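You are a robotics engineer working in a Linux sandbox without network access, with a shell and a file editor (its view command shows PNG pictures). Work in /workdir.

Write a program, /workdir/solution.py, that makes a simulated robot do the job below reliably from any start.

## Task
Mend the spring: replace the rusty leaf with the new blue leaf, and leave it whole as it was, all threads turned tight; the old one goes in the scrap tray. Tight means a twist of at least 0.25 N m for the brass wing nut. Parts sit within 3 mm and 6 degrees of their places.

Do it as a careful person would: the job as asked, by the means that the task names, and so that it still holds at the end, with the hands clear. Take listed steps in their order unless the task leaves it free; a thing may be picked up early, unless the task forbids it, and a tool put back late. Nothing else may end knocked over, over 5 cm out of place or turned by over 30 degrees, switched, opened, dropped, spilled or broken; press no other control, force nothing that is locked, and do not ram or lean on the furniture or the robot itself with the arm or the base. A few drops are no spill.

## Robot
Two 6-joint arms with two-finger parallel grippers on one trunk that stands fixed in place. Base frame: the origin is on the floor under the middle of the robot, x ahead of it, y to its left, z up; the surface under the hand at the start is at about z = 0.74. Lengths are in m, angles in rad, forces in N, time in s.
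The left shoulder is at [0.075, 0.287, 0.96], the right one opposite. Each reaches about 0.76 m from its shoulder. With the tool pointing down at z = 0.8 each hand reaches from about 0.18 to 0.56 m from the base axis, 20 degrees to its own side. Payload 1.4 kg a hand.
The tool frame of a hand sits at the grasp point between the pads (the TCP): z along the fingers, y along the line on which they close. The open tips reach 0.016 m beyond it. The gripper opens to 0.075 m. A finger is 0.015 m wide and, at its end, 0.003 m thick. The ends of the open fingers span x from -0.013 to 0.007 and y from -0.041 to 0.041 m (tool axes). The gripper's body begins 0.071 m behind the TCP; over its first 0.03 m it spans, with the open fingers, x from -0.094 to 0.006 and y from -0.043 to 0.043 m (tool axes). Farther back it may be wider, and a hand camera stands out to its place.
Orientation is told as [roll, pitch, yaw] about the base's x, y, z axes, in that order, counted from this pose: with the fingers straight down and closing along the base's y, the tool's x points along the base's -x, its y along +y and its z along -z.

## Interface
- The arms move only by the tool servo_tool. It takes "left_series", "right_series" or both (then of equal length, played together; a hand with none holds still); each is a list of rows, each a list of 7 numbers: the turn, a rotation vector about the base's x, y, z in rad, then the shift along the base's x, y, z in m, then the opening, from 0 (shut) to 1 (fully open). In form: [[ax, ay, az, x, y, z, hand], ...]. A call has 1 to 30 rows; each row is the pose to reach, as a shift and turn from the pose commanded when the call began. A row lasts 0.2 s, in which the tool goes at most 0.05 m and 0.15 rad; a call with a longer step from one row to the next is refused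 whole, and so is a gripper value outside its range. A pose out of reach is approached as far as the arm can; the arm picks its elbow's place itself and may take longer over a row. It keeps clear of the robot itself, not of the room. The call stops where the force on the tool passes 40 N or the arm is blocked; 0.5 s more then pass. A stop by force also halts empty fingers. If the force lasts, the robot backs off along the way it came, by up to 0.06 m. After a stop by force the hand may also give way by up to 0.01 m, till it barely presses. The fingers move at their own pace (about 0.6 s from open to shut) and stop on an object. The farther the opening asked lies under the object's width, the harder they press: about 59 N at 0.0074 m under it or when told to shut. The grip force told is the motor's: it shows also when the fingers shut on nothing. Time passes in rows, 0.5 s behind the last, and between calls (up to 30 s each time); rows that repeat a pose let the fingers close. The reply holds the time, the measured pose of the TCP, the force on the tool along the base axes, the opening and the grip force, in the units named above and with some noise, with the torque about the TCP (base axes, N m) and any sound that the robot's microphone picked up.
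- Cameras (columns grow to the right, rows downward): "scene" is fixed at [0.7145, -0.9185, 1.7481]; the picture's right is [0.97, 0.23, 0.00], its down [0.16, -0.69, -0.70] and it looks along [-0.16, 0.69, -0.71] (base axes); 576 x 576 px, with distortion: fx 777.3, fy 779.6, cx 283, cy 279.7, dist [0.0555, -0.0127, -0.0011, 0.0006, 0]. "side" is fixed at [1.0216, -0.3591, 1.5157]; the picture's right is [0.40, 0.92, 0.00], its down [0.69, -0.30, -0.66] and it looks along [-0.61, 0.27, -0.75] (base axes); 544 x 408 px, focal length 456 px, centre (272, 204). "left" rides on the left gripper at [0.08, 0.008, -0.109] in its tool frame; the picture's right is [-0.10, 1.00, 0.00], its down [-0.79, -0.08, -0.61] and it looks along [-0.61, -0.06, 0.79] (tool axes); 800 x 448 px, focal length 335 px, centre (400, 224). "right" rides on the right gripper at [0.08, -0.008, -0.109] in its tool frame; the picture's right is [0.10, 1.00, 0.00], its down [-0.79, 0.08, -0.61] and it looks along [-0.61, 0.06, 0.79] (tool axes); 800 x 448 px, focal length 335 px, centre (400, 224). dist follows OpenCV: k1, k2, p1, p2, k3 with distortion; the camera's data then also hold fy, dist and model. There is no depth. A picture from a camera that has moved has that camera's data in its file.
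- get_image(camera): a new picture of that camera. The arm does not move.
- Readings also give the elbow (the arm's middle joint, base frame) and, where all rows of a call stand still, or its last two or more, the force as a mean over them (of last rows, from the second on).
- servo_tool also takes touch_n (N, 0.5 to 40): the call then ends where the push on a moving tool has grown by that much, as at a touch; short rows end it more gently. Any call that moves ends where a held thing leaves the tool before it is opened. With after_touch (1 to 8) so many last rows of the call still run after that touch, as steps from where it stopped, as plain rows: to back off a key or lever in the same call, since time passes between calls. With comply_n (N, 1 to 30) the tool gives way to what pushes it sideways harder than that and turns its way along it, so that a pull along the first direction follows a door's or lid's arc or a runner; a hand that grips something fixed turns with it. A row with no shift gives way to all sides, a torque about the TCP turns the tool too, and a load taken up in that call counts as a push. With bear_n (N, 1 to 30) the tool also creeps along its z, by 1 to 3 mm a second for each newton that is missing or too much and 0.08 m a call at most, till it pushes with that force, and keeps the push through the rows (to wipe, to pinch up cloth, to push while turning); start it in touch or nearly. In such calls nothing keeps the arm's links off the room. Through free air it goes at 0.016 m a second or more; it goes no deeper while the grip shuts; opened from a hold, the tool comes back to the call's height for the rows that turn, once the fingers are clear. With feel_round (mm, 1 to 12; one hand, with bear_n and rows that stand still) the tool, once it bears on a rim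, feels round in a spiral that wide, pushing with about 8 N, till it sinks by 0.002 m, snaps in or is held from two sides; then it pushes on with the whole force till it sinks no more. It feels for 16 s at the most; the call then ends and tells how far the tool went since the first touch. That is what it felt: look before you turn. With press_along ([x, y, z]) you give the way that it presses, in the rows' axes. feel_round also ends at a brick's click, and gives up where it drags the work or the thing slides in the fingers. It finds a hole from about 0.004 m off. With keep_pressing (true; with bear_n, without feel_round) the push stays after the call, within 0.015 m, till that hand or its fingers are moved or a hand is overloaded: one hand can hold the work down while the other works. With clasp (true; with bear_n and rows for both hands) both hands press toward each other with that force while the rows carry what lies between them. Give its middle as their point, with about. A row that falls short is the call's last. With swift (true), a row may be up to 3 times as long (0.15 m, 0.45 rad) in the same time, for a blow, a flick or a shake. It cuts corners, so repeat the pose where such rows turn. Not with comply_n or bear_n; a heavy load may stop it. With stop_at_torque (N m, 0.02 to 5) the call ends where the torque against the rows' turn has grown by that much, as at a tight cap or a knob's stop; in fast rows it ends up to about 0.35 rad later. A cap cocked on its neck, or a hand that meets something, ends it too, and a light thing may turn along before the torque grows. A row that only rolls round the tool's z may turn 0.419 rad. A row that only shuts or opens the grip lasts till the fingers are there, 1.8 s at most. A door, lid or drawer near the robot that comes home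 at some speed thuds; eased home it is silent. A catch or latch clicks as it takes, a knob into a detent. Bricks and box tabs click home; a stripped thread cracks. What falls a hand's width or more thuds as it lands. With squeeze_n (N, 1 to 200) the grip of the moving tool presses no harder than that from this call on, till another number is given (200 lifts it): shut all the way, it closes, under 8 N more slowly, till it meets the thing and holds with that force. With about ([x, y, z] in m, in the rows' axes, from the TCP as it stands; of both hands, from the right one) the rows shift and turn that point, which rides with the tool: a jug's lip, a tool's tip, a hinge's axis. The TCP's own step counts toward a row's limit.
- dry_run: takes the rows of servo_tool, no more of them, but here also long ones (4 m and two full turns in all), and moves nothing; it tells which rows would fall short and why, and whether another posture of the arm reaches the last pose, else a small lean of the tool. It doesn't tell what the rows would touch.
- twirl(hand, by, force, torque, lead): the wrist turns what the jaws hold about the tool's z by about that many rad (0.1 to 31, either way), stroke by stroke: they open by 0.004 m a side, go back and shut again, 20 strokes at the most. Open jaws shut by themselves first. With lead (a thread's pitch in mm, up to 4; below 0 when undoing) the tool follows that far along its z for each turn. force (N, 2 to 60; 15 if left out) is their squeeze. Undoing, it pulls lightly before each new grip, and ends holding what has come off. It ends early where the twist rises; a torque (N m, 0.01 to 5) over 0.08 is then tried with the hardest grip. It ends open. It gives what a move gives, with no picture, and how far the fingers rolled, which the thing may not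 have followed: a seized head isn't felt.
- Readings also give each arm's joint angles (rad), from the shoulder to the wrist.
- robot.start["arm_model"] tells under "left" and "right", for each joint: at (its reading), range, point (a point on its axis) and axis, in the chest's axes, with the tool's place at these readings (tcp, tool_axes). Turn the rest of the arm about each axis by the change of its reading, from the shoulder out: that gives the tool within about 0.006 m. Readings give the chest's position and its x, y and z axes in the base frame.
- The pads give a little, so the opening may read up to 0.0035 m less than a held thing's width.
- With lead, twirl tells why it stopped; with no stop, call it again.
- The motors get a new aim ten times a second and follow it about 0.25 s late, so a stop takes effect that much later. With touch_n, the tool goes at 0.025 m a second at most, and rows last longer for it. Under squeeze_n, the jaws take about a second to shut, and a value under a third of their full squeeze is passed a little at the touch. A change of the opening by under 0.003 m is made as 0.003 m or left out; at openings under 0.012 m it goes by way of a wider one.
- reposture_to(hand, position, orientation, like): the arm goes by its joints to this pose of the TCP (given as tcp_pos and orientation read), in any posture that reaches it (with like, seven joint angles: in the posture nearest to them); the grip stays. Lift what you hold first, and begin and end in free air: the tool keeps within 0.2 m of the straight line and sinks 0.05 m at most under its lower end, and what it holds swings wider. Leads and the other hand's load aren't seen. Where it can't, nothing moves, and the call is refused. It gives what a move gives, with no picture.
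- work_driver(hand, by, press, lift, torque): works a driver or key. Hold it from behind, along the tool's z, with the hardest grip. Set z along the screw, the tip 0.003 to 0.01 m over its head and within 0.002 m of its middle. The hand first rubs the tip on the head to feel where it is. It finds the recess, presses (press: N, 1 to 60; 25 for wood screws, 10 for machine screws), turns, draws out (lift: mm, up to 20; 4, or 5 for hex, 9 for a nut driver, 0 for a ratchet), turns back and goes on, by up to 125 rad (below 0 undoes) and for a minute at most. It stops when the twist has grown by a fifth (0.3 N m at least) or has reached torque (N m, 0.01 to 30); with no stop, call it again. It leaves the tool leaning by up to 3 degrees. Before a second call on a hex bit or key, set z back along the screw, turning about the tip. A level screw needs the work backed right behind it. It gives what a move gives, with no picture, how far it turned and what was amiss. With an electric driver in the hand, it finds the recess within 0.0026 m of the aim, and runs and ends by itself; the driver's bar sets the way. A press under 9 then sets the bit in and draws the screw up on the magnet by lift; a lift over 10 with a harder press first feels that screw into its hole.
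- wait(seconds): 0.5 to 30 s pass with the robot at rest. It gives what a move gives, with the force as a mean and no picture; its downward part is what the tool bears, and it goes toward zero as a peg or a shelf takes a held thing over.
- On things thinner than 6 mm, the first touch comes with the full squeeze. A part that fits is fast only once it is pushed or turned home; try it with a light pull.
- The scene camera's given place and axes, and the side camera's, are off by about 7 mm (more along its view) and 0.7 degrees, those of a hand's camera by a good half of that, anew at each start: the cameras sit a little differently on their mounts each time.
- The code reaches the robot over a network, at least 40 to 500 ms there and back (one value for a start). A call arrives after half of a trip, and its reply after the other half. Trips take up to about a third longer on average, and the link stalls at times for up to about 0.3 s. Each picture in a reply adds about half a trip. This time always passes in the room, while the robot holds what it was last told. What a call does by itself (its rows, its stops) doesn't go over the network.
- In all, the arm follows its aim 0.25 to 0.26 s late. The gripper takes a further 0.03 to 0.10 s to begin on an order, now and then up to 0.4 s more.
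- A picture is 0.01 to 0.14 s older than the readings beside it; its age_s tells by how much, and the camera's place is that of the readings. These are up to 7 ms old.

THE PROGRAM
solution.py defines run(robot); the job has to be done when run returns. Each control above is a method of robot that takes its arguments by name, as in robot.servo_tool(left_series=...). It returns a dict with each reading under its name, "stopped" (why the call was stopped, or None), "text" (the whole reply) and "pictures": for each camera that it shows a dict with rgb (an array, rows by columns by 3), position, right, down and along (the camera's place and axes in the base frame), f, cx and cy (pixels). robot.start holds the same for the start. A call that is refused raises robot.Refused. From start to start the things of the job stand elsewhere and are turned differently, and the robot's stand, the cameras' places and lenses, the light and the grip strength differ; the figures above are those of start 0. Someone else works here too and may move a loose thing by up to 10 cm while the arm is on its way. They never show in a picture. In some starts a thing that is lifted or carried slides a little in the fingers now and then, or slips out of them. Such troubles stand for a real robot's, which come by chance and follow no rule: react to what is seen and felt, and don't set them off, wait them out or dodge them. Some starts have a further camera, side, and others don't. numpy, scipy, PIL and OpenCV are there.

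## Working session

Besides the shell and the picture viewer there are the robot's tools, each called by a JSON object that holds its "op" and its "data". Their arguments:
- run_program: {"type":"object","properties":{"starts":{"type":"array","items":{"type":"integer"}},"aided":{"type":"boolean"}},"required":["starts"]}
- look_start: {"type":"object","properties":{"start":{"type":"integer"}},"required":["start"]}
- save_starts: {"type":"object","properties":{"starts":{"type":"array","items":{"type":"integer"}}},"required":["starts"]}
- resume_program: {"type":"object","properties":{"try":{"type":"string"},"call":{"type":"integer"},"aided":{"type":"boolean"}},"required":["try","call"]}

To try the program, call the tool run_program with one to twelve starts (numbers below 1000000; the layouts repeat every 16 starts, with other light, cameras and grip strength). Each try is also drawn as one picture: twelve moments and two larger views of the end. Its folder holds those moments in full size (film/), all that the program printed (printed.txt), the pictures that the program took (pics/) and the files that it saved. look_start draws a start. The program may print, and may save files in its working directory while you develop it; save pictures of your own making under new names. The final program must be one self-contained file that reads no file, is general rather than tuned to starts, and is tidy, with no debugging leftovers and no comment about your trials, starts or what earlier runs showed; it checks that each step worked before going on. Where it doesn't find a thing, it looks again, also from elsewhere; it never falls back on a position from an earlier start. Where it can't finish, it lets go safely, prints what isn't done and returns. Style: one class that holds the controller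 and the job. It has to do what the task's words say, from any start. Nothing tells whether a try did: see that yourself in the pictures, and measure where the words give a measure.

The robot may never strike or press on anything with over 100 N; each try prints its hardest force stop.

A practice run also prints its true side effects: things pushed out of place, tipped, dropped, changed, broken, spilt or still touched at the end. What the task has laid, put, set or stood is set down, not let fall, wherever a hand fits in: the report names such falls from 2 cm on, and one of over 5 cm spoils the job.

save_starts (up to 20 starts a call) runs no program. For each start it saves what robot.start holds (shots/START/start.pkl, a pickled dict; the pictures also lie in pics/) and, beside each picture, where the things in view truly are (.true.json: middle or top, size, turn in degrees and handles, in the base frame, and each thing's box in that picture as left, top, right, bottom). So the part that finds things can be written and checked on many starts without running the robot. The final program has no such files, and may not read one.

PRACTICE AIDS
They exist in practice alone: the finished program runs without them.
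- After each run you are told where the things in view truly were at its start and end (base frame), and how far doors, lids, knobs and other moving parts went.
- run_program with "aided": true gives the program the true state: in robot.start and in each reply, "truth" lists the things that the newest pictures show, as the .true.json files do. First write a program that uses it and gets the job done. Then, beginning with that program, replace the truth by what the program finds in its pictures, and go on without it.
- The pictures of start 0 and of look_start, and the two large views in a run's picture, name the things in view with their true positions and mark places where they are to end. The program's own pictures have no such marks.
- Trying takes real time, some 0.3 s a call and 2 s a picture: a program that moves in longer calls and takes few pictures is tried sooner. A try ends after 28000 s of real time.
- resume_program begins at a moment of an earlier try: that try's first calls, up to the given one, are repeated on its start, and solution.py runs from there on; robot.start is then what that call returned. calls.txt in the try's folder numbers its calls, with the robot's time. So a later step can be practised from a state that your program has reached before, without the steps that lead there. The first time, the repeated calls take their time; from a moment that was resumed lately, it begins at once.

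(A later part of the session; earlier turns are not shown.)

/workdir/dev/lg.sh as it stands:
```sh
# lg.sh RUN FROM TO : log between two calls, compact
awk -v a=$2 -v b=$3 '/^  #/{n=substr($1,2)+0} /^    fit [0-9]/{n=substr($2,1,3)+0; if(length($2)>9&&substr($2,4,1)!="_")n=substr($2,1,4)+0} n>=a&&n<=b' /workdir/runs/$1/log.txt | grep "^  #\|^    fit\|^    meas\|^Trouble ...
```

{"op": "run_program", "data": {"starts": [500,501,502,503,504,505,506,507,508,509,510,511]}}

```text
start 500: the program ran to its end; ended at 1147 s after 522 calls; force stops 0; side effects: none; picture: runs/047_start500/film.png
truly, at the start (base frame, m): long black leaf middle [0.435, 0.223, 0.804], turned -45.0 degrees; blue leaf middle [0.305, 0.289, 0.749], turned -139.0 degrees; short black leaf middle [0.435, 0.223, 0.826], turned -45.0 degrees; red clip pin middle [0.354, 0.295, 0.824], turned -45.0 degrees; red clip pin middle [0.507, 0.142, 0.824], turned -45.0 degrees; brass wing nut middle [0.435, 0.223, 0.844], turned -45.0 degrees; rusty leaf middle [0.435, 0.223, 0.815], turned -45.0 degrees; scrap top [0.53, -0.063, 0.744], turned -45.0 degrees; scrap tray middle [0.53, -0.063, 0.752], turned -45.0 degrees; leaflet middle [0.662, 0.426, 0.873], turned -35.0 degrees
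truly, at the end (base frame, m): long black leaf middle [0.435, 0.223, 0.804], turned -45.0 degrees; blue leaf middle [0.435, 0.224, 0.815], turned 135.0 degrees; short black leaf middle [0.435, 0.222, 0.826], turned -45.0 degrees; red clip pin middle [0.353, 0.295, 0.824], turned -45.0 degrees; red clip pin middle [0.507, 0.141, 0.824], turned -45.0 degrees; brass wing nut middle [0.435, 0.223, 0.844], turned 54.0 degrees; rusty leaf middle [0.517, -0.053, 0.753], turned -45.0 degrees; scrap top [0.53, -0.063, 0.744], turned -45.0 degrees; leaflet middle [0.662, 0.426, 0.873], turned -35.0 degrees
0:#13 1:#30 2:#46 3:#62 4:#189 5:#206 6:#225 7:#277 8:#306 9:#443 10:#480 11:#521 12:#522 t=1147 real=993

start 501: the program ran to its end; ended at 1033 s after 505 calls; force stops 0; side effects: none; picture: runs/047_start501/film.png
truly, at the start (base frame, m): long black leaf middle [0.399, 0.117, 0.804], turned -45.0 degrees; blue leaf middle [0.277, 0.191, 0.749], turned 37.0 degrees; short black leaf middle [0.399, 0.117, 0.826], turned -45.0 degrees; red clip pin middle [0.318, 0.189, 0.824], turned -45.0 degrees; red clip pin middle [0.471, 0.036, 0.824], turned -45.0 degrees; brass wing nut middle [0.399, 0.117, 0.844], turned -45.0 degrees; rusty leaf middle [0.399, 0.117, 0.815], turned -45.0 degrees; scrap top [0.426, -0.066, 0.744], turned 144.0 degrees; scrap tray middle [0.426, -0.066, 0.752], turned 144.0 degrees; leaflet middle [0.524, 0.386, 0.873], turned -43.0 degrees
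truly, at the end (base frame, m): long black leaf middle [0.399, 0.117, 0.804], turned -45.0 degrees; blue leaf middle [0.399, 0.117, 0.815], turned 135.0 degrees; short black leaf middle [0.399, 0.117, 0.826], turned -45.0 degrees; red clip pin middle [0.318, 0.188, 0.824], turned -44.0 degrees; red clip pin middle [0.472, 0.036, 0.824], turned -45.0 degrees; brass wing nut middle [0.399, 0.117, 0.844], turned 30.0 degrees; rusty leaf middle [0.412, -0.057, 0.753], turned -40.0 degrees; scrap top [0.426, -0.066, 0.744], turned 144.0 degrees; leaflet middle [0.524, 0.386, 0.873], turned -43.0 degrees; scrap tray middle [0.426, -0.066, 0.752], turned 144.0 degrees
0:#13 1:#28 2:#44 3:#60 4:#189 5:#206 6:#226 7:#255 8:#283 9:#421 10:#458 11:#504 12:#505 t=1032 real=930

start 502: the program ran to its end; ended at 1194 s after 579 calls; force stops 0; side effects: none; picture: runs/047_start502/film.png
truly, at the start (base frame, m): long black leaf middle [0.47, 0.046, 0.804], turned -45.0 degrees; blue leaf middle [0.255, 0.145, 0.749], turned -39.0 degrees; short black leaf middle [0.47, 0.046, 0.826], turned -45.0 degrees; red clip pin middle [0.389, 0.118, 0.824], turned -45.0 degrees; red clip pin middle [0.542, -0.035, 0.824], turned -45.0 degrees; brass wing nut middle [0.47, 0.046, 0.844], turned -45.0 degrees; rusty leaf middle [0.47, 0.046, 0.815], turned -45.0 degrees; scrap top [0.566, -0.24, 0.744], turned -45.0 degrees; scrap tray middle [0.566, -0.24, 0.752], turned -45.0 degrees
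truly, at the end (base frame, m): long black leaf middle [0.47, 0.046, 0.804], turned -45.0 degrees; blue leaf middle [0.469, 0.046, 0.815], turned -45.0 degrees; short black leaf middle [0.47, 0.045, 0.826], turned -45.0 degrees; red clip pin middle [0.389, 0.118, 0.824], turned -45.0 degrees; red clip pin middle [0.542, -0.034, 0.824], turned -45.0 degrees; brass wing nut middle [0.47, 0.046, 0.844], turned 35.0 degrees; rusty leaf middle [0.552, -0.234, 0.753], turned 139.0 degrees; scrap top [0.566, -0.24, 0.744], turned -45.0 degrees; scrap tray middle [0.566, -0.24, 0.752], turned -45.0 degrees
0:#13 1:#30 2:#50 3:#65 4:#207 5:#225 6:#270 7:#300 8:#346 9:#499 10:#537 11:#578 12:#579 t=1194 real=1017

start 503: the program ran to its end; ended at 1177 s after 549 calls; force stops 0; side effects: none; picture: runs/047_start503/film.png
truly, at the start (base frame, m): long black leaf middle [0.435, 0.152, 0.804], turned -45.0 degrees; blue leaf middle [0.343, 0.187, 0.749], turned -132.0 degrees; short black leaf middle [0.435, 0.152, 0.826], turned -45.0 degrees; red clip pin middle [0.354, 0.224, 0.824], turned -45.0 degrees; red clip pin middle [0.507, 0.071, 0.824], turned -45.0 degrees; brass wing nut middle [0.435, 0.152, 0.844], turned -45.0 degrees; rusty leaf middle [0.435, 0.152, 0.815], turned -45.0 degrees; scrap top [0.53, -0.134, 0.744], turned -45.0 degrees; scrap tray middle [0.53, -0.134, 0.752], turned -45.0 degrees; leaflet middle [0.613, 0.339, 0.873], turned -46.0 degrees
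truly, at the end (base frame, m): long black leaf middle [0.435, 0.152, 0.804], turned -45.0 degrees; blue leaf middle [0.435, 0.152, 0.815], turned -45.0 degrees; short black leaf middle [0.434, 0.152, 0.826], turned -45.0 degrees; red clip pin middle [0.354, 0.224, 0.824], turned -45.0 degrees; red clip pin middle [0.506, 0.072, 0.824], turned -45.0 degrees; brass wing nut middle [0.435, 0.152, 0.844], turned -143.0 degrees; rusty leaf middle [0.518, -0.122, 0.753], turned -45.0 degrees; scrap top [0.53, -0.134, 0.744], turned -45.0 degrees; leaflet middle [0.613, 0.339, 0.873], turned -46.0 degrees; scrap tray middle [0.53, -0.134, 0.752], turned -45.0 degrees
0:#13 1:#28 2:#43 3:#59 4:#186 5:#204 6:#224 7:#257 8:#294 [#298 no hand can get at the nut] 9:#451 10:#490 11:#548 12:#549 t=1177 real=1009

start 504: the program ran to its end; ended at 1038 s after 496 calls; force stops 0; side effects: none; picture: runs/047_start504/film.png
truly, at the start (base frame, m): long black leaf middle [0.399, 0.188, 0.804], turned -45.0 degrees; blue leaf middle [0.348, 0.264, 0.749], turned -133.0 degrees; short black leaf middle [0.399, 0.188, 0.826], turned -45.0 degrees; red clip pin middle [0.318, 0.259, 0.824], turned -45.0 degrees; red clip pin middle [0.471, 0.107, 0.824], turned -45.0 degrees; brass wing nut middle [0.399, 0.188, 0.844], turned -45.0 degrees; rusty leaf middle [0.399, 0.188, 0.815], turned -45.0 degrees; scrap top [0.495, -0.099, 0.744], turned -45.0 degrees; scrap tray middle [0.495, -0.099, 0.752], turned -45.0 degrees; leaflet middle [0.651, 0.403, 0.873], turned -46.0 degrees
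truly, at the end (base frame, m): long black leaf middle [0.399, 0.188, 0.804], turned -45.0 degrees; blue leaf middle [0.399, 0.187, 0.815], turned 135.0 degrees; short black leaf middle [0.399, 0.188, 0.826], turned -45.0 degrees; red clip pin middle [0.318, 0.259, 0.824], turned -45.0 degrees; red clip pin middle [0.471, 0.107, 0.824], turned -45.0 degrees; brass wing nut middle [0.399, 0.188, 0.844], turned 40.0 degrees; rusty leaf middle [0.483, -0.088, 0.753], turned -45.0 degrees; scrap top [0.495, -0.099, 0.744], turned -45.0 degrees; leaflet middle [0.651, 0.403, 0.873], turned -46.0 degrees; scrap tray middle [0.495, -0.099, 0.752], turned -45.0 degrees
0:#13 1:#29 2:#45 3:#61 4:#186 5:#203 6:#223 7:#260 8:#288 9:#424 10:#458 11:#495 12:#496 t=1038 real=946

start 505: the program ran to its end; ended at 1255 s after 620 calls; force stops 0; side effects: none; picture: runs/047_start505/film.png
truly, at the start (base frame, m): long black leaf middle [0.47, 0.117, 0.804], turned -45.0 degrees; blue leaf middle [0.263, 0.12, 0.749], turned -48.0 degrees; short black leaf middle [0.47, 0.117, 0.826], turned -45.0 degrees; red clip pin middle [0.389, 0.189, 0.824], turned -45.0 degrees; red clip pin middle [0.542, 0.036, 0.824], turned -45.0 degrees; brass wing nut middle [0.47, 0.117, 0.844], turned -45.0 degrees; rusty leaf middle [0.47, 0.117, 0.815], turned -45.0 degrees; scrap top [0.566, -0.169, 0.744], turned -45.0 degrees; leaflet middle [0.58, 0.308, 0.873], turned -25.0 degrees; scrap tray middle [0.566, -0.169, 0.752], turned -45.0 degrees
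truly, at the end (base frame, m): long black leaf middle [0.47, 0.117, 0.804], turned -45.0 degrees; blue leaf middle [0.47, 0.117, 0.815], turned -45.0 degrees; short black leaf middle [0.47, 0.116, 0.826], turned -45.0 degrees; red clip pin middle [0.389, 0.188, 0.824], turned -45.0 degrees; red clip pin middle [0.542, 0.036, 0.824], turned -45.0 degrees; brass wing nut middle [0.47, 0.117, 0.844], turned -71.0 degrees; rusty leaf middle [0.56, -0.164, 0.753], turned 139.0 degrees; scrap top [0.566, -0.169, 0.744], turned -45.0 degrees; leaflet middle [0.58, 0.308, 0.873], turned -25.0 degrees; scrap tray middle [0.566, -0.169, 0.752], turned -45.0 degrees
0:#13 1:#27 2:#43 3:#61 4:#198 5:#217 6:#284 7:#315 8:#356 9:#518 10:#559 11:#619 12:#620 t=1255 real=1053

start 506: the program ran to its end; ended at 1352 s after 601 calls; force stops 0; side effects: none; picture: runs/047_start506/film.png
truly, at the start (base frame, m): long black leaf middle [0.47, 0.046, 0.804], turned -45.0 degrees; blue leaf middle [0.259, 0.111, 0.749], turned -38.0 degrees; short black leaf middle [0.47, 0.046, 0.826], turned -45.0 degrees; red clip pin middle [0.389, 0.118, 0.824], turned -45.0 degrees; red clip pin middle [0.542, -0.035, 0.824], turned -45.0 degrees; brass wing nut middle [0.47, 0.046, 0.844], turned -45.0 degrees; rusty leaf middle [0.47, 0.046, 0.815], turned -45.0 degrees; scrap top [0.566, -0.24, 0.744], turned -45.0 degrees; scrap tray middle [0.566, -0.24, 0.752], turned -45.0 degrees; leaflet middle [0.594, 0.259, 0.873], turned -45.0 degrees
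truly, at the end (base frame, m): long black leaf middle [0.47, 0.046, 0.804], turned -45.0 degrees; blue leaf middle [0.47, 0.047, 0.815], turned -45.0 degrees; short black leaf middle [0.47, 0.047, 0.826], turned -45.0 degrees; red clip pin middle [0.389, 0.117, 0.824], turned -45.0 degrees; red clip pin middle [0.542, -0.035, 0.824], turned -45.0 degrees; brass wing nut middle [0.47, 0.046, 0.844], turned 29.0 degrees; rusty leaf middle [0.552, -0.227, 0.753], turned -41.0 degrees; scrap top [0.566, -0.24, 0.744], turned -45.0 degrees; leaflet middle [0.594, 0.259, 0.873], turned -45.0 degrees; scrap tray middle [0.566, -0.24, 0.752], turned -45.0 degrees
0:#13 [#23 something is in the right hand's way] 1:#40 2:#59 3:#75 4:#213 5:#229 6:#283 7:#318 8:#350 9:#503 10:#558 11:#600 12:#601 t=1352 real=1097

start 507: the program ran to its end; ended at 1163 s after 494 calls; force stops 0; side effects: none; picture: runs/047_start507/film.png
truly, at the start (base frame, m): long black leaf middle [0.4, 0.258, 0.804], turned -45.0 degrees; blue leaf middle [0.169, 0.404, 0.749], turned -62.0 degrees; short black leaf middle [0.4, 0.258, 0.826], turned -45.0 degrees; red clip pin middle [0.318, 0.33, 0.824], turned -45.0 degrees; red clip pin middle [0.471, 0.177, 0.824], turned -45.0 degrees; brass wing nut middle [0.4, 0.258, 0.844], turned -45.0 degrees; rusty leaf middle [0.4, 0.258, 0.815], turned -45.0 degrees; scrap top [0.422, 0.081, 0.744], turned -43.0 degrees; leaflet middle [0.491, 0.47, 0.873], turned -65.0 degrees; scrap tray middle [0.422, 0.081, 0.752], turned -43.0 degrees
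truly, at the end (base frame, m): long black leaf middle [0.4, 0.258, 0.804], turned -45.0 degrees; blue leaf middle [0.4, 0.258, 0.815], turned -45.0 degrees; short black leaf middle [0.398, 0.258, 0.826], turned -45.0 degrees; red clip pin middle [0.318, 0.33, 0.824], turned -44.0 degrees; red clip pin middle [0.471, 0.177, 0.824], turned -45.0 degrees; brass wing nut middle [0.4, 0.258, 0.844], turned 51.0 degrees; rusty leaf middle [0.412, 0.089, 0.753], turned -42.0 degrees; scrap top [0.422, 0.081, 0.744], turned -43.0 degrees; leaflet middle [0.491, 0.47, 0.873], turned -65.0 degrees; scrap tray middle [0.422, 0.081, 0.752], turned -43.0 degrees
0:#13 1:#30 2:#45 3:#60 4:#186 5:#202 6:#222 7:#251 8:#277 9:#412 10:#453 11:#493 12:#494 t=1162 real=980

start 508: the program ran to its end; ended at 1078 s after 522 calls; force stops 0; side effects: none; picture: runs/047_start508/film.png
truly, at the start (base frame, m): long black leaf middle [0.435, 0.152, 0.804], turned -45.0 degrees; blue leaf middle [0.264, 0.213, 0.749], turned -48.0 degrees; short black leaf middle [0.435, 0.152, 0.826], turned -45.0 degrees; red clip pin middle [0.354, 0.224, 0.824], turned -45.0 degrees; red clip pin middle [0.507, 0.071, 0.824], turned -45.0 degrees; brass wing nut middle [0.435, 0.152, 0.844], turned -45.0 degrees; rusty leaf middle [0.435, 0.152, 0.815], turned -45.0 degrees; scrap top [0.53, -0.134, 0.744], turned -45.0 degrees; leaflet middle [0.626, 0.35, 0.873], turned -53.0 degrees; scrap tray middle [0.53, -0.134, 0.752], turned -45.0 degrees
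truly, at the end (base frame, m): long black leaf middle [0.435, 0.152, 0.804], turned -45.0 degrees; blue leaf middle [0.434, 0.152, 0.815], turned -45.0 degrees; short black leaf middle [0.436, 0.152, 0.826], turned -45.0 degrees; red clip pin middle [0.354, 0.224, 0.824], turned -44.0 degrees; red clip pin middle [0.506, 0.071, 0.824], turned -45.0 degrees; brass wing nut middle [0.435, 0.152, 0.844], turned 44.0 degrees; rusty leaf middle [0.527, -0.128, 0.753], turned -45.0 degrees; scrap top [0.53, -0.134, 0.744], turned -45.0 degrees; leaflet middle [0.626, 0.35, 0.873], turned -53.0 degrees; scrap tray middle [0.53, -0.134, 0.752], turned -45.0 degrees
0:#13 1:#13 2:#28 3:#44 4:#172 5:#190 6:#222 7:#269 8:#297 9:#436 10:#478 11:#521 12:#522 t=1078 real=944

start 509: the program ran to its end; ended at 1179 s after 566 calls; force stops 0; side effects: none; picture: runs/047_start509/film.png
truly, at the start (base frame, m): long black leaf middle [0.47, 0.046, 0.804], turned -45.0 degrees; blue leaf middle [0.24, 0.139, 0.749], turned -52.0 degrees; short black leaf middle [0.47, 0.046, 0.826], turned -45.0 degrees; red clip pin middle [0.389, 0.118, 0.824], turned -45.0 degrees; red clip pin middle [0.542, -0.035, 0.824], turned -45.0 degrees; brass wing nut middle [0.47, 0.046, 0.844], turned -45.0 degrees; rusty leaf middle [0.47, 0.046, 0.815], turned -45.0 degrees; scrap top [0.566, -0.24, 0.744], turned -45.0 degrees; scrap tray middle [0.566, -0.24, 0.752], turned -45.0 degrees; leaflet middle [0.565, 0.268, 0.873], turned -25.0 degrees
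truly, at the end (base frame, m): long black leaf middle [0.47, 0.046, 0.804], turned -45.0 degrees; blue leaf middle [0.469, 0.046, 0.815], turned -45.0 degrees; short black leaf middle [0.47, 0.046, 0.826], turned -45.0 degrees; red clip pin middle [0.389, 0.118, 0.824], turned -45.0 degrees; red clip pin middle [0.542, -0.035, 0.824], turned -45.0 degrees; brass wing nut middle [0.47, 0.046, 0.844], turned 30.0 degrees; rusty leaf middle [0.55, -0.229, 0.753], turned 139.0 degrees; scrap top [0.566, -0.24, 0.744], turned -45.0 degrees; leaflet middle [0.565, 0.268, 0.873], turned -25.0 degrees; scrap tray middle [0.566, -0.24, 0.752], turned -45.0 degrees
0:#13 1:#27 2:#42 3:#63 4:#201 5:#221 6:#265 7:#297 8:#327 9:#482 10:#522 11:#565 12:#566 t=1179 real=1026

start 510: the program ran to its end; ended at 1182 s after 581 calls; force stops 0; side effects: none; picture: runs/047_start510/film.png
truly, at the start (base frame, m): long black leaf middle [0.435, 0.081, 0.804], turned -45.0 degrees; blue leaf middle [0.255, 0.15, 0.749], turned -65.0 degrees; short black leaf middle [0.435, 0.081, 0.826], turned -45.0 degrees; red clip pin middle [0.354, 0.153, 0.824], turned -45.0 degrees; red clip pin middle [0.507, 0.0, 0.824], turned -45.0 degrees; brass wing nut middle [0.435, 0.081, 0.844], turned -45.0 degrees; rusty leaf middle [0.435, 0.081, 0.815], turned -45.0 degrees; scrap top [0.53, -0.205, 0.744], turned -45.0 degrees; scrap tray middle [0.53, -0.205, 0.752], turned -45.0 degrees; leaflet middle [0.602, 0.307, 0.873], turned -51.0 degrees
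truly, at the end (base frame, m): long black leaf middle [0.435, 0.081, 0.804], turned -45.0 degrees; blue leaf middle [0.435, 0.081, 0.815], turned -45.0 degrees; short black leaf middle [0.435, 0.081, 0.826], turned -44.0 degrees; red clip pin middle [0.354, 0.153, 0.824], turned -44.0 degrees; red clip pin middle [0.506, 0.0, 0.824], turned -45.0 degrees; brass wing nut middle [0.435, 0.081, 0.844], turned 35.0 degrees; rusty leaf middle [0.516, -0.194, 0.753], turned 139.0 degrees; scrap top [0.53, -0.205, 0.744], turned -45.0 degrees; leaflet middle [0.602, 0.307, 0.873], turned -51.0 degrees; scrap tray middle [0.53, -0.205, 0.752], turned -45.0 degrees
0:#13 1:#13 2:#29 3:#49 4:#186 5:#204 6:#245 7:#290 8:#327 9:#470 10:#514 11:#580 12:#581 t=1182 real=1018

start 511: the program ran to its end; ended at 1241 s after 580 calls; force stops 0; side effects: none; picture: runs/047_start511/film.png
truly, at the start (base frame, m): long black leaf middle [0.47, 0.046, 0.804], turned -45.0 degrees; blue leaf middle [0.305, 0.108, 0.749], turned -49.0 degrees; short black leaf middle [0.47, 0.046, 0.826], turned -45.0 degrees; red clip pin middle [0.389, 0.118, 0.824], turned -45.0 degrees; red clip pin middle [0.542, -0.035, 0.824], turned -45.0 degrees; brass wing nut middle [0.47, 0.046, 0.844], turned -45.0 degrees; rusty leaf middle [0.47, 0.046, 0.815], turned -45.0 degrees; scrap top [0.566, -0.24, 0.744], turned -45.0 degrees; scrap tray middle [0.566, -0.24, 0.752], turned -45.0 degrees
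truly, at the end (base frame, m): long black leaf middle [0.47, 0.046, 0.804], turned -45.0 degrees; blue leaf middle [0.47, 0.047, 0.815], turned -45.0 degrees; short black leaf middle [0.47, 0.047, 0.826], turned -45.0 degrees; red clip pin middle [0.39, 0.118, 0.824], turned -45.0 degrees; red clip pin middle [0.542, -0.035, 0.824], turned -44.0 degrees; brass wing nut middle [0.47, 0.046, 0.844], turned 27.0 degrees; rusty leaf middle [0.549, -0.234, 0.753], turned -39.0 degrees; scrap top [0.563, -0.246, 0.744], turned -42.0 degrees; scrap tray middle [0.563, -0.246, 0.752], turned -42.0 degrees; leaflet middle [0.615, 0.146, 0.873], turned -36.0 degrees
0:#13 1:#13 2:#28 3:#44 4:#197 5:#216 [#225 stopped in row 5 (left hand): the held thing left the tool; the commanded pose is now the ] 6:#270 7:#303 8:#332 9:#488 10:#531 11:#579 12:#580 t=1241 real=1046
```

```bash
cd /workdir; sed -n 60,286p src/b_vis.py; cat dev/off.py
```

```text
                          material=np.full(len(rays), WOOD), normal=np.zeros((len(rays), 3)))
    for name, (shape, pose) in bodies.items():
        corners = carry(pose, shape.corners)
        flat = corners[:, :2] / np.maximum(corners[:, 2:], 1e-3)
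        some = np.flatnonzero(((rays[:, :2] >= flat.min(0)) & (rays[:, :2] <= flat.max(0))).all(1))
        if not len(some):
            continue
        normals = shape.normals @ pose[:3, :3].T
        slopes = (rays[some] @ normals.T).astype(np.float32)
        slopes[np.abs(slopes) < 1e-9] = 1e-9
        depths = (shape.offsets + normals @ pose[:3, 3]).astype(np.float32) / slopes
        entries = np.where(slopes < 0, depths, -1e9)
        enter = np.maximum.reduceat(entries, shape.first, 1)
        leave = np.minimum.reduceat(np.where(slopes > 0, depths, 1e9), shape.first, 1)
        enter = np.where((enter < leave) & (enter > 0), enter, np.inf)
        closer = enter.min(1) < hit.depth[some]
        some, enter, entries = some[closer], enter[closer], entries[closer]
        face = np.where(shape.piece == enter.argmin(1)[:, None], entries, -2e9).argmax(1)
        hit.depth[some], hit.body[some] = enter.min(1), name
        hit.material[some], hit.normal[some] = shape.materials[face], normals[face]
    return hit


def outline(view, bodies, names, spacing=4.0):
    """Points on the edges of the named bodies that show in the picture, and the way across them."""
    starts, ends = [], []
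    for shape, pose in (bodies[name] for name in names):
        front = shape.normals @ inv(pose)[:3, 3] > shape.offsets
        i, j, left, right = shape.edges.T
        sharp = (shape.normals[left] * shape.normals[right]).sum(1) < 0.75
        corners = carry(pose, shape.corners)
        shown = (front[left] != front[right]) | (front[left] & sharp)
        shown &= (corners[i, 2] > 5) & (corners[j, 2] > 5)
        starts.append(corners[i[shown]])
        ends.append(corners[j[shown]])
    starts, ends = np.vstack(starts), np.vstack(ends)
    along = project(view, ends) - project(view, starts)
    counts = np.minimum(np.round(norm(along, axis=1) / spacing), 300).astype(int)
    edge = np.repeat(np.arange(len(counts)), counts)
    share = (np.arange(len(edge)) - np.repeat(np.cumsum(counts) - counts, counts) + 0.5) / counts[edge]
    points = starts[edge] + (ends - starts)[edge] * share[:, None]
    pixels = project(view, points)
    across = along[edge] @ [[0, 1], [-1, 0]] / norm(along[edge], axis=1)[:, None]
    keep = ((pixels > 5) & (pixels < view.size - 6)).all(1)
    keep[keep] = cast(bodies, rays_through(view, pixels[keep])).depth > points[keep, 2] - 0.7
    points, pixels, across = points[keep], pixels[keep], across[keep]
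    a, b, far_a, far_b = (cast(bodies, rays_through(view, pixels + step * across)) for step in (-1.3, 1.3, -3.5, 3.5))
    crease = (a.material != WOOD) & ((a.normal * b.normal).sum(1) < 0.75)
    crease &= (far_a.material == a.material) & (far_b.material == a.material)
    keep = np.where(a.material == b.material, crease, True)
    if "gripper" in names:
        keep &= a.material != b.material
    else:
        keep &= ~np.any([(side.material == FINGER) & (side.depth < points[:, 2] + 3) for side in (far_a, far_b)], 0)
    across[b.depth < a.depth] *= -1
    return points[keep], across[keep]


def find_edges(view, pixels, across, reach):
    """How far across each point the picture's nearest clear edge lies, and how strong it is."""
    steps = np.arange(-reach - 1, reach + 1.01, 0.5)
    line = pixels[:, None] + steps[:, None] * across[:, None]
    along = (across @ [[0, 1], [-1, 0]])[:, None]
    shades = sum(pick(view.shade, np.clip(line + side * along, 0, view.size - 1)) for side in (-1, 0, 1)) / 3
    slope, steps = norm(shades[:, 4:] - shades[:, :-4], axis=2), steps[2:-2]
    peaks = (slope[:, 1:-1] >= slope[:, :-2]) & (slope[:, 1:-1] > slope[:, 2:])
    merit = peaks * np.sqrt(slope[:, 1:-1]) * np.exp(-0.5 * (steps[1:-1] / (0.7 * reach)) ** 2)
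    best, rows = merit.argmax(1) + 1, np.arange(len(pixels))
    before, peak, after = (slope[rows, best + k] for k in (-1, 0, 1))
    offsets = steps[best] + 0.25 * (before - after) / np.minimum(before - 2 * peak + after, -1e-6)
    found = merit.max(1) > 0
    return offsets * found, peak * found


def probes(view, bodies, names):
    """Points beside the named bodies' edges, by (material, whether it should show there)."""
    points, across = outline(view, bodies, names, 3.0)
    pixels = project(view, points)
    own = cast(bodies, rays_through(view, pixels - 1.3 * across)).material
    rays = rays_through(view, np.vstack([pixels + step * across for step in (-6, -2.5, 2.5, 6)]))
    hit, depth = cast(bodies, rays), np.tile(points[:, 2], 4)
    inside = np.isin(hit.body, names)
    material = np.where(inside, hit.material, np.tile(own, 4))
    usable = (inside | ((hit.depth > depth) & (hit.material != material))) & ~np.isin(material, (WOOD, FINGER))
    inside |= material == HOLE
    points = rays * np.where(inside & (material != HOLE), hit.depth, depth)[:, None]
    groups = {}
    for key in sorted(set(zip(material[usable], inside[usable]))):
        members = points[usable & (material == key[0]) & (inside == key[1])]
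        groups[key] = members[np.linspace(0, len(members) - 1, min(len(members), 50)).astype(int)]
    return groups


def cover(view, bodies):
    """The pixels behind which the bodies lie."""
    mask = np.zeros(view.size[::-1], np.uint8)
    for shape, pose in bodies:
        for corners in shape.hulls:
            corners = carry(pose, corners)
            points = np.linspace(corners[:, None], corners, 2 if corners[:, 2].min() > 20 else 30).reshape(-1, 3)
            if (points[:, 2] > 20).any():
                cv2.fillConvexPoly(mask, cv2.convexHull(project(view, points[points[:, 2] > 20]).astype(np.int32)), 1)
    return cv2.dilate(mask, np.ones((5, 5))) > 0


def search(view, groups, anchor, covariance, hidden):
    """The step of the anchor frame that best lays the probes on their materials, and their score."""
    random = np.random.default_rng(0)
    local = {key: carry(inv(anchor), points).astype(np.float32) for key, points in groups.items()}
    total = sum(map(len, local.values()))

    def places(steps, points):
        axes = (anchor[:3, :3] @ Rotation.from_rotvec(steps[:, 3:]).as_matrix()).astype(np.float32)
        return project(view, points @ axes.transpose(0, 2, 1) + carry(anchor, steps[:, :3])[:, None].astype(np.float32))

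    mean, cloud = np.zeros(6), covariance
    scatter = places(random.multivariate_normal(mean, cloud, 50), np.vstack(list(local.values()))).std(0).mean()
    maps = {material: np.where(hidden, 0.3, view.maps[material]).astype(np.float32) for material, _ in local}
    for blur in (blur for blur in (9, 6, 4, 3, 2, 1.5, 1, 0.7) if blur <= max(1, scatter)):
        steps = random.multivariate_normal(mean, cloud, 3000 if cloud is covariance else 800)
        blurred = {material: cv2.GaussianBlur(image, (0, 0), blur) for material, image in maps.items()}
        scores = 0
        for (material, inside), points in local.items():
            shown = pick(blurred[material], places(steps, points), 0.3)
            scores = scores + (shown if inside else 1 - shown).sum(1) / total
        best = np.argsort(0.001 * ((steps @ inv(covariance)) * steps).sum(1) - scores)[:40]
        mean, cloud = steps[best[:15]].mean(0), 1.3 * np.cov(steps[best].T) + 1e-4 * covariance
    return mean, scores[best[0]]


def fit(view, bodies, names, anchor, covariance, riders=()):
    """Fit the named bodies to the picture by moving the anchor frame, which the riders follow too.

    All poses are in the camera's frame; the covariance is that of a step in the anchor's own axes.
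    """
    result = SimpleNamespace(step=np.zeros(6), score=0.0, agreement=0.0, points=np.zeros((0, 3)))

    def moved():
        motion = anchor @ nudge(np.eye(4), result.step) @ inv(anchor)
        return {name: (shape, motion @ pose if name in (*names, *riders) else pose)
                for name, (shape, pose) in bodies.items()}

    if len(outline(view, bodies, names)[0]) < 15:
        return result
    hidden = cover(view, [bodies[name] for name in bodies if name == "gripper" and name not in names])
    groups = probes(view, bodies, names)
    for (_, inside), points in groups.items():
        if inside:
            for pixel in project(view, points).astype(int):
                cv2.circle(hidden.view(np.uint8), tuple(map(int, pixel)), 6, 0, -1)
    if groups:
        result.step, result.score = search(view, groups, anchor, covariance, hidden)
    for reach in (4, 3, 2, 2):
        points, across = outline(view, moved(), names, 4.0 if "stand" in names else 2.5)
        if len(points) < 15:
            result.agreement = 0.0
            return result
        offsets, strengths = find_edges(view, project(view, points), across, reach)
        pull = view.focal[0] / points[:, 2:] * np.c_[across, -(across * points[:, :2]).sum(1) / points[:, 2]]
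        arms = points - carry(anchor, result.step[:3])
        slopes = np.c_[pull @ anchor[:3, :3], np.cross(arms, pull) @ anchor[:3, :3]]
        misfit = offsets
        for _ in range(4):
            weights = np.clip(strengths / 25, 0, 1) ** 2 / (1 + (misfit / (0.25 * reach)) ** 2)
            weights *= 4 * min(1.0, 100 / max(weights.sum(), 1))
            # Blur moves all edges a little inward or outward, which must not be taken for distance.
            shares = weights / (weights.sum() + 5)
            centred = slopes - shares @ slopes
            result.information = centred.T @ (slopes * weights[:, None])
            change = np.linalg.solve(result.information + inv(covariance),
                                     centred.T @ (weights * offsets) - inv(covariance) @ result.step)
            misfit = offsets - shares @ offsets - centred @ change
        result.step = gap(np.eye(4), nudge(nudge(np.eye(4), result.step), change))
        result.points = points
        result.agreement = np.mean((np.abs(misfit) < 0.8) & (strengths > 10))
    return result


def plan_view(view, image, middle, half_size, cell, height, outside=0.0):
    """The image as it lies on a level plane, on a square grid of cells round the middle."""
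    steps = np.arange(-half_size, half_size + cell / 2, cell)
    x, y = np.meshgrid(middle[0] + steps, middle[1] + steps)
    points = carry(inv(view.pose), np.dstack([x, y, x * 0 + height]))
    steep = view.pose[2, 3] - height > 0.35 * norm(points, axis=2)
    return np.where(steep & (points[..., 2] > 1), pick(image, project(view, points), outside), np.float32(outside))


def spot(view, bodies, middle, radius, covers=(), others=(), barred=lambda x, y: 0):
    """Where on the table the bodies match the picture best: their level pose and its score.

    Both the covers, which hide the table, and the other bodies, which account for their own colours,
    are given in the camera's frame. barred tells which places don't count.
    """
    hidden = cover(view, covers)
    size = max(norm(carry(pose, shape.corners)[:, :2], axis=1).max() for shape, pose in bodies.values())
    cell = np.clip(size / 40, 1.5, 4.0)
    count, margin = int(size / cell) + 5, int(radius / cell)
    steps = np.arange(-count, count + 1) * cell
    x, y = np.meshgrid(steps, steps)
    above = shift(z=5000) @ turn("x", 180)
    hit = cast({name: (shape, inv(above) @ pose) for name, (shape, pose) in bodies.items()},
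               np.c_[x.ravel() / 5000, -y.ravel() / 5000, np.ones(x.size)])
    layers = []
    for material in set(hit.material) - {WOOD, PLAIN}:
        inside = (hit.material == material).reshape(x.shape).astype(np.uint8)
        if inside.sum() * cell ** 2 < 150:
            continue
        ring = cv2.dilate(inside, np.ones((7, 7))) - inside
        explained = cover(view, [(shape, pose) for shape, pose in others if material in shape.materials])
        image = np.where(hidden, 0.1, view.maps[material] * ~explained - 0.4 * view.maps[WOOD]).astype(np.float32)
        height = 5000 - np.median(hit.depth[hit.material == material])
        layers.append((np.float32(inside / inside.sum() - 0.6 * ring / ring.sum()),
                       plan_view(view, image, middle, (count + margin) * cell, cell, height, 0.1)))
    right, down = np.meshgrid(*[np.arange(-margin, margin + 1) * cell] * 2)
    handicap = 0.05 * np.hypot(right, down) / radius + barred(middle[0] + right, middle[1] + down)
    best = (-np.inf, None)
    for yaw in range(0, 360, 4):
        spin = cv2.getRotationMatrix2D((count, count), -yaw, 1)
        scores = sum(cv2.matchTemplate(plane, cv2.warpAffine(pattern, spin, x.shape), cv2.TM_CCORR)
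                     for pattern, plane in layers) / len(layers) - handicap
        row, column = np.unravel_index(scores.argmax(), scores.shape)
        if scores[row, column] > best[0]:
            place = shift(middle[0] + right[row, column], middle[1] + down[row, column])
            best = (scores[row, column], place @ turn("z", yaw))
    return best[1], best[0]


from h import *
QUIET[0]=False
class NoRobot:
    start={}
def load(L,name='survey'):
    n=96+L if L>=4 else 112+L
    f=glob.glob('/workdir/runs/0[12]?_start%d/cp_%s.pkl'%(n,name))[0]
    s=Dev.restore(NoRobot(),f);fresh=SpringMender(type('R',(),{'start':pickle.load(open('/workdir/shots/%d/start.pkl'%L,'rb'))}))
    for k,p in fresh.parts.items(): p.pose=s.parts[k].pose
    s.parts=fresh.parts
    for k,v in fresh.__dict__.items(): s.__dict__.setdefault(k,v)
    return s
def px(p): return np.c_[(p[:,0]+520)*.5,(380-p[:,1])*.5]
def plan(s,extra=()):
    t=s.table();f=s.obstacles()
    im=np.zeros(t.shape+(3,),np.uint8)+60;im[t]=(170,200,220);im[f[:,:,25]<1]=(120,120,120)
    im=cv2.resize(im.transpose(1,0,2)[::-1],None,fx=2,fy=2,interpolation=cv2.INTER_NEAREST)[70:70+370].copy()
    col={'stand':(0,120,0),'rusty leaf':(0,80,180),'short leaf':(0,0,0),'blue leaf':(255,60,0),'nut':(0,180,220),'left pin':(0,0,255),'right pin':(0,0,255),'tray':(255,255,255)}
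    for n,p in s.parts.items():
        for P,th in((p.pose,-1),(p.spot,1)):
            if P is not None: cv2.drawContours(im,[cv2.convexHull(px(carry(P,p.shape.corners)).astype(np.int32))],0,col[n],th)
    for pts,c in extra: cv2.drawContours(im,[cv2.convexHull(px(pts).astype(np.int32))],0,c,1)
    return im
def stored(f):
    v,b,name,cov=pickle.load(open(f,'rb'));v=SimpleNamespace(**v);v.maps=material_maps(v.rgb,getattr(v,'wood',np.float32([.11,-.2,4.9])));v.shade=np.sqrt(v.rgb.astype(np.float32)+4)*16;del v.tag
    return v,b,name,cov
```

```bash
cd /workdir; cat dev/h.py; sh dev/lg.sh 047_start503 294 304 150;  sh dev/lg.sh 047_start506 14 30 150
```

```text
"""dev harness: loads src, logs fits and moves"""
import sys,pickle,json,time,os,glob
sys.path.insert(0,'/workdir/dev')
SRC=''.join(open(f).read() for f in sorted(glob.glob('/workdir/src/*.py')))
open('/tmp/all_src.py','w').write(SRC)
exec(compile(SRC,'/tmp/all_src.py','exec'))
np.set_printoptions(precision=2,suppress=True,linewidth=200)
def fmt(P):
    return '(%.1f %.1f %.1f | %s)'%(*P[:3,3],' '.join('%.1f'%a for a in Rotation.from_matrix(P[:3,:3]).as_euler('xyz',True)))
def fg(g): return '[%.1f %.1f %.1f | %.2f %.2f %.2f]'%(*g[:3],*np.degrees(g[3:]))
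_print=print;QUIET=[True]
def print(*a,**k):
    if QUIET[0]:
        with open('log.txt','a') as f: _print(*a,file=f)
    else: _print(*a,**k)
FITS=[];_fit=fit
def fit(view,bodies,names,anchor,cov,riders=()):
    t=time.time();r=_fit(view,bodies,names,anchor,cov,riders);
    print('    fit',getattr(view,'tag',''),names[0],'n',len(r.points),'score %.2f agree %.2f'%(r.score,r.agreement),fg(r.step),'%.1fs'%(time.time()-t))
    if hasattr(view,'tag'):
        if not hasattr(view,'ov'): view.ov=cv2.resize((255*(view.rgb[:,:,::-1]/255.)**.8).astype(np.uint8),None,fx=2,fy=2,interpolation=cv2.INTER_CUBIC)
        for q in project(view,r.points): cv2.circle(view.ov,tuple(int(v*16) for v in (q+.5)*2-.5),14,(0,255,255) if 'stand' in names else (255,0,255),-1,cv2.LINE_AA,4)
        cv2.imwrite('ov_%s.jpg'%view.tag,view.ov,[1,88])
    return r
_rp=read_picture;TAG=[None]
def read_picture(p,*a):
    v=_rp(p,*a)
    if TAG[0]: v.tag=TAG[0];TAG[0]=None
    return v
class Spy:
    def __init__(s,r,n=0): s._r=r;s.start=r.start;s.Refused=getattr(r,'Refused',Exception);s.n=n;s.log=[]
    def __getattr__(s,name):
        f=getattr(s._r,name)
        def g(**k):
            s.n+=1;r=f(**k);s.log.append((s.n,name,k,{a:b for a,b in r.items() if a not in('pictures','arm_model')}));s.last=r;return r
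        return g
class Dev(SpringMender):
    verbose=True
    def look(s,camera,picture=None):
        TAG[0]='%03d_%s'%(s.robot.n+(picture is None),camera);return super().look(camera,picture)
    def truth(s):
        T=s.robot.last.get('truth',[]) if hasattr(s.robot,'last') else []
        return T
    def learn(s,node,true_pose,cov):
        if not hasattr(s,'allsight'): s.allsight=[]
        s.allsight.append(node);node.call=s.robot.n;super().learn(node,true_pose,cov)
    def measure(s,view,name,cov,*a):
        if QUIET[0] and hasattr(view,'tag'): pickle.dump(({k:v for k,v in vars(view).items() if k not in('maps','shade','ov')},s.bodies(view),name,cov),open('m_%s_%s.pkl'%(view.tag,name.replace(' ','')),'wb'))
        r=super().measure(view,name,cov,*a);print('    meas',name,'%.2f'%r,fmt(s.place_of(name)),('in hand '+fmt(s.parts[name].pose)) if any(a.held==name for a in s.arms.values()) else '');return r
    def drive(s,hand,*goals,**k):
        r=super().drive(hand,*goals,**k)
        if s.verbose or r: print('  #%d t%.0f %s -> (%.0f %.0f %.0f) off'%(s.robot.n,s.reply['time'],hand[0],*goals[-1][:3,3]),fg(gap(goals[-1],s.tool(hand))),'F',(s.base[:3,:3]@s.reply[hand+'_force']).round(0),'M',(s.base[:3,:3]@s.reply[hand+'_moment']).round(2),'w %.1f'%s.arms[hand].width,r or '','SHORT' if s.fell_short() else '')
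        return r
    def set_opening(s,hand,o):
        super().set_opening(hand,o);w=s.arms[hand].width;print('  #%d open %s %.0f -> %.1f f %.0f'%(s.robot.n,hand,o,w,s.reply[hand+'_grasp_force']));return w
    def checkpoint(s,name):
        print('== checkpoint',name,'call',s.robot.n)
        pickle.dump((s.robot.n,{k:v for k,v in s.__dict__.items() if k!='robot'}),open('cp_%s.pkl'%name,'wb'))
    @classmethod
    def restore(cls,robot,path):
        n,d=pickle.load(open(path,'rb'));s=cls.__new__(cls);s.__dict__.update(d);s.robot=Spy(robot,n)
        fresh=SpringMender(type('R',(),{'start':pickle.load(open('/workdir/shots/0/start.pkl','rb'))}))
        for k,p in fresh.parts.items():
            for a in ('pose','fitted','spot','last_seen','floor'): setattr(p,a,getattr(s.parts[k],a,getattr(p,a)))
            if np.ndim(p.last_seen)<2: p.last_seen=shift(*p.last_seen)
            if 'leaf' in k: vars(p).update(min(p.lies,key=lambda l:norm(l['rest']-s.parts[k].rest)))
            if k=='nut' and hasattr(s,'strokes'):
                p.grips[:]=s.parts[k].lies[0]['grips'] if hasattr(s.parts[k],'lies') else s.parts[k].grips;p.fitters=[s.strokes.hand]
                if hasattr(s.parts[k],'lies'): vars(p).update(min(p.lies,key=lambda l:norm(l['rest']-s.parts[k].rest)))
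        s.parts=fresh.parts
        for k,v in fresh.__dict__.items(): s.__dict__.setdefault(k,v)
        if not s.woods:
            for f in glob.glob(os.path.dirname(path)+'/pics/000_*.png'):
                p=json.load(open(f[:-4]+'.json'));p['rgb']=cv2.imread(f)[:,:,::-1];s.woods[f.split('_')[-1][:-4]]=read_picture(p).wood
        for h in HANDS:
            s.arms[h].limits=fresh.arms[h].limits*0+s.arms[h].limits;s.arms[h].limits[0,2]=LEAST_ELBOW
            for k,v in vars(fresh.arms[h]).items(): vars(s.arms[h]).setdefault(k,v)
        return s
    def dump(s): pickle.dump((s.robot.log,getattr(s,'allsight',[]),s.base,s.arms),open('log.pkl','wb'))
fit 294 stand n 716 s0.87 a0.82 [-0.3 -0.1 0.1 | 0.22 0.07 0.29]
fit 294 short leaf n 256 s0.83 a0.72 [0.4 -0.7 -0.7 | -0.40 -0.20 0.05]
meas short leaf 0.60 (0.4 -0.7 91.3 | -0.4 -0.2 0.1) 
=== step 9 screw the nut tight
#295 l -> (-15 -96 91) off [0.4 0.0 0.1] F [-1 1 1] w 61.7 
fit 296 stand n 1330 s0.84 a0.72 [0.0 -0.8 -0.2 | -0.21 0.01 -0.16]
fit 296 nut n 148 s0.96 a0.83 [-0.1 -0.1 -0.0 | -0.08 -0.10 0.12]
meas nut 0.79 (-14.9 -94.8 -0.0 | -0.1 -0.1 90.1) 
#297 l -> (-15 -97 45) off [0.7 -0.4 0.3] F [-0 -1 1] w 61.7 
fit 298 stand n 1220 s0.85 a0.73 [-0.5 0.7 -0.1 | -0.10 -0.03 0.19]
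fit 298 nut n 166 s0.50 a0.02 [2.2 0.3 0.0 | 0.00 0.01 0.18]
meas nut 0.00 (-14.9 -94.8 0.0 | 0.0 0.0 90.1) 
fit 298 nut n 176 s0.50 a0.03 [0.6 0.3 1.3 | 0.01 -0.38 0.81]
meas nut 0.00 (-14.9 -94.8 0.0 | 0.0 0.0 90.1) 
fit 298 nut n 177 s0.50 a0.03 [0.1 -0.0 1.7 | -0.57 -1.72 0.94]
meas nut 0.00 (-14.9 -94.8 -0.0 | -0.1 -0.1 90.1) 
fit 298 nut n 178 s0.50 a0.03 [0.8 0.2 1.1 | -0.09 -2.06 0.99]
meas nut 0.00 (-14.9 -94.8 -0.0 | -0.1 -0.1 90.1) 
fit 298 nut n 142 s0.96 a0.76 [0.6 -0.1 -0.1 | 0.13 -0.11 -3.59]
meas nut 0.73 (-73.3 -77.6 -0.1 | 0.1 -0.1 84.4) 
fit 298 nut n 169 s0.68 a0.18 [-8.7 -1.0 -1.6 | 0.01 1.32 -0.85]
meas nut 0.00 (-79.4 -78.3 15.4 | 123.0 0.0 100.0) 
fit 298 nut n 164 s0.71 a0.16 [-10.8 0.6 1.3 | 1.95 17.54 -8.65]
meas nut 0.00 (-79.4 -78.3 15.4 | 123.0 0.0 100.0) 
fit 298 nut n 179 s0.74 a0.21 [-20.9 9.5 -2.8 | 9.69 6.88 -6.46]
meas nut 0.00 (-79.4 -78.3 15.4 | 123.0 0.0 100.0) 
fit 298 nut n 162 s0.69 a0.21 [-5.3 -3.8 -1.1 | 4.49 -1.55 -6.61]
meas nut 0.00 (-79.4 -78.3 15.4 | 123.0 0.0 100.0) 
fit 298 nut n 154 s0.72 a0.21 [-1.7 0.6 2.3 | 0.10 0.35 -0.01]
meas nut 0.00 (-82.4 -84.3 10.3 | 90.0 -20.0 88.0) 
fit 298 nut n 156 s0.72 a0.21 [-1.6 0.1 2.1 | -0.72 0.69 -0.61]
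meas nut 0.00 (-82.4 -84.3 10.3 | 90.0 -20.0 88.0) 
fit 298 nut n 175 s0.76 a0.23 [-8.8 17.1 10.9 | -15.84 3.19 5.28]
meas nut 0.00 (-82.4 -84.3 10.3 | 90.0 -20.0 88.0) 
fit 298 nut n 167 s0.76 a0.25 [-5.4 5.8 7.3 | -18.53 2.74 2.14]
meas nut 0.00 (-82.4 -84.3 10.3 | 90.0 -20.0 88.0) 
fit 298 nut n 164 s0.79 a0.30 [1.0 0.4 -2.2 | -3.95 10.90 0.03]
meas nut 0.00 (-82.4 -84.3 10.3 | 90.0 20.0 88.0) 
fit 298 nut n 162 s0.81 a0.27 [1.6 -1.0 -3.0 | -7.42 13.93 -2.37]
meas nut 0.00 (-82.4 -84.3 10.3 | 90.0 20.0 88.0) 
fit 298 nut n 154 s0.84 a0.31 [-10.1 2.5 6.1 | -22.91 -0.02 -3.78]
meas nut 0.00 (-82.4 -84.3 10.3 | 90.0 20.0 88.0) 
fit 298 nut n 150 s0.83 a0.32 [-8.9 1.8 5.5 | -23.60 0.29 -2.30]
meas nut 0.00 (-82.4 -84.3 10.3 | 90.0 20.0 88.0) 
Trouble: no hand can get at the nut
#300 l -> (-14 -98 80) off [-1.4 -0.2 -0.0] F [-1 1 -2] w 61.7 
=== step 9 screw the nut tight
#301 l -> (-73 -78 190) off [-0.5 0.4 1.3] F [ 3 1 -0] w 58.7 
fit 302 stand n 920 s0.88 a0.76 [-0.9 0.2 -0.2 | 0.16 0.01 0.07]
fit 302 nut n 82 s0.52 a0.18 [0.2 0.0 4.3 | 0.04 0.18 9.97]
meas nut 0.00 (0.0 0.0 92.0 | 0.0 0.0 84.4) 
fit 302 nut n 63 s0.54 a0.25 [-0.0 -0.2 5.7 | 0.23 1.55 119.47]
meas nut 0.00 (0.0 0.0 92.0 | 0.0 0.0 84.4) 
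fit 302 nut n 54 s0.55 a0.31 [-0.8 -2.9 2.1 | 10.82 -12.88 108.31]
meas nut 0.00 (0.0 0.0 92.0 | 0.0 0.0 84.4) 
fit 302 nut n 106 s0.92 a0.79 [0.3 0.1 0.0 | 0.01 0.01 0.12]
meas nut 0.73 (-73.4 -77.3 0.0 | 0.0 0.0 -95.9) 
fit 302 nut n 101 s0.78 a0.31 [2.3 0.2 0.2 | -0.00 -0.79 0.56]
meas nut 0.00 (-81.0 -77.0 15.4 | 123.0 0.0 84.0) 
fit 302 nut n 112 s0.79 a0.29 [2.0 1.1 -0.5 | -0.43 -0.49 2.47]
meas nut 0.00 (-81.0 -77.0 15.4 | 123.0 0.0 84.0) 
fit 302 nut n 104 s0.82 a0.53 [1.2 4.9 0.2 | 36.81 5.76 10.70]
meas nut 0.00 (-81.0 -77.0 15.4 | 123.0 0.0 84.0) 
fit 302 nut n 112 s0.81 a0.37 [1.0 3.6 -1.3 | 17.38 6.50 11.35]
meas nut 0.00 (-81.0 -77.0 15.4 | 123.0 0.0 84.0) 
fit 302 nut n 119 s0.74 a0.34 [0.5 -0.2 2.6 | 0.46 1.26 0.01]
meas nut 0.00 (-85.5 -75.5 10.3 | 90.0 -20.0 84.0) 
fit 302 nut n 118 s0.74 a0.36 [0.3 -3.6 2.8 | 0.52 1.08 0.37]
meas nut 0.00 (-85.5 -75.5 10.3 | 90.0 -20.0 84.0) 
fit 302 nut n 122 s0.74 a0.39 [0.3 6.4 2.2 | -1.11 1.87 0.63]
meas nut 0.00 (-85.5 -75.5 10.3 | 90.0 -20.0 84.0) 
fit 302 nut n 122 s0.75 a0.39 [0.5 -2.1 2.3 | -0.79 0.78 3.37]
meas nut 0.00 (-85.5 -75.5 10.3 | 90.0 -20.0 84.0) 
fit 302 nut n 89 s0.70 a0.29 [2.8 1.0 2.3 | 0.33 -1.00 0.01]
meas nut 0.00 (-85.5 -75.5 10.3 | 90.0 20.0 84.0) 
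fit 302 nut n 92 s0.70 a0.32 [-1.0 -0.9 3.0 | 0.26 0.34 -0.35]
meas nut 0.00 (-85.5 -75.5 10.3 | 90.0 20.0 84.0) 
fit 302 nut n 103 s0.76 a0.35 [1.1 0.2 0.1 | 18.54 -0.59 -13.44]
meas nut 0.00 (-85.5 -75.5 10.3 | 90.0 20.0 84.0) 
fit 302 nut n 104 s0.75 a0.37 [-0.9 1.4 0.2 | 18.75 -0.59 -9.21]
meas nut 0.00 (-85.5 -75.5 10.3 | 90.0 20.0 84.0) 
#303 l -> (-73 -80 89) off [0.7 -0.7 -0.2] F [-0 0 1] w 29.7 
fit 304 stand n 404 s0.82 a0.80 [-0.2 -1.1 -0.5 | 0.13 -0.44 -0.24]
fit 304 nut n 125 s0.95 a0.82 [-0.4 0.0 -0.0 | -0.13 0.03 0.36]
meas nut 0.78 (-73.4 -76.8 -0.0 | -0.1 0.0 -95.5) 
#14 r -> (-194 -103 90) off [-0.4 -0.8 -0.3] F [-0 -2 1] w 44.9 
fit 015_right stand n 337 s0.92 a0.71 [-6.6 0.5 3.3 | 0.38 0.62 0.57]
fit 015_right blue leaf n 263 s0.98 a0.94 [0.3 1.2 0.2 | 0.04 -0.01 -0.25]
meas blue leaf 0.92 (-195.5 -104.6 17.6 | 0.0 -0.0 -172.7) 
#16 r -> (-194 -104 44) off [0.3 -0.3 2.6] F [ 1 -1 1] w 44.9 
fit 017_right stand n 377 s0.87 a0.59 [-0.9 -0.3 -0.1 | 0.30 0.04 0.33]
fit 017_right blue leaf n 288 s0.99 a0.95 [0.0 0.2 0.3 | 0.07 0.00 -0.27]
meas blue leaf 0.95 (-195.5 -104.8 17.7 | 0.1 0.0 -173.0) 
#18 r -> (-194 -105 40) off [1.2 0.2 6.4] F [ 1 -2 2] w 44.9 SHORT
#19 r -> (-194 -105 40) off [1.2 0.2 6.3] F [ 0 -1 2] w 44.9 SHORT
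#20 r -> (-194 -105 40) off [1.1 0.1 6.2] F [ 0 -1 2] w 44.9 SHORT
#21 r -> (-194 -105 20) off [1.2 0.0 26.2] F [ 0 -0 2] w 44.9 SHORT
#22 r -> (-194 -105 20) off [1.2 0.0 26.1] F [ 0 -1 1] w 44.9 SHORT
#23 r -> (-194 -105 20) off [1.1 -0.1 26.0] F [ 1 -0 0] w 44.9 SHORT
Trouble: something is in the right hand's way
#25 r -> (-193 -105 81) off [1.2 0.8 -1.1] F [-2 5 -2] w 44.9 
=== step 1 make room
#26 r -> (156 -418 264) off [-0.1 0.8 1.6] F [1 1 1] w 44.9 
#27 l -> (-193 -105 89) off [0.7 -0.7 -0.4] F [2 1 0] w 44.9 
fit 028 stand n 561 s0.78 a0.68 [4.3 -0.8 -1.3 | 0.13 0.68 0.18]
fit 028 blue leaf n 290 s0.98 a0.92 [0.2 -0.8 0.0 | 0.01 0.35 0.25]
meas blue leaf 0.90 (-195.8 -104.1 17.4 | 0.0 0.3 -172.7) 
#29 l -> (-193 -104 43) off [-0.6 -0.9 -0.3] F [-0 0 1] w 44.9 
fit 030 stand n 725 s0.72 a0.56 [-0.6 0.1 0.4 | 0.08 0.01 0.08]
fit 030 blue leaf n 341 s0.85 a0.91 [0.1 0.0 -0.1 | 0.01 0.56 -0.10]
meas blue leaf 0.78 (-195.9 -104.1 17.3 | 0.0 0.6 -172.8) 
```

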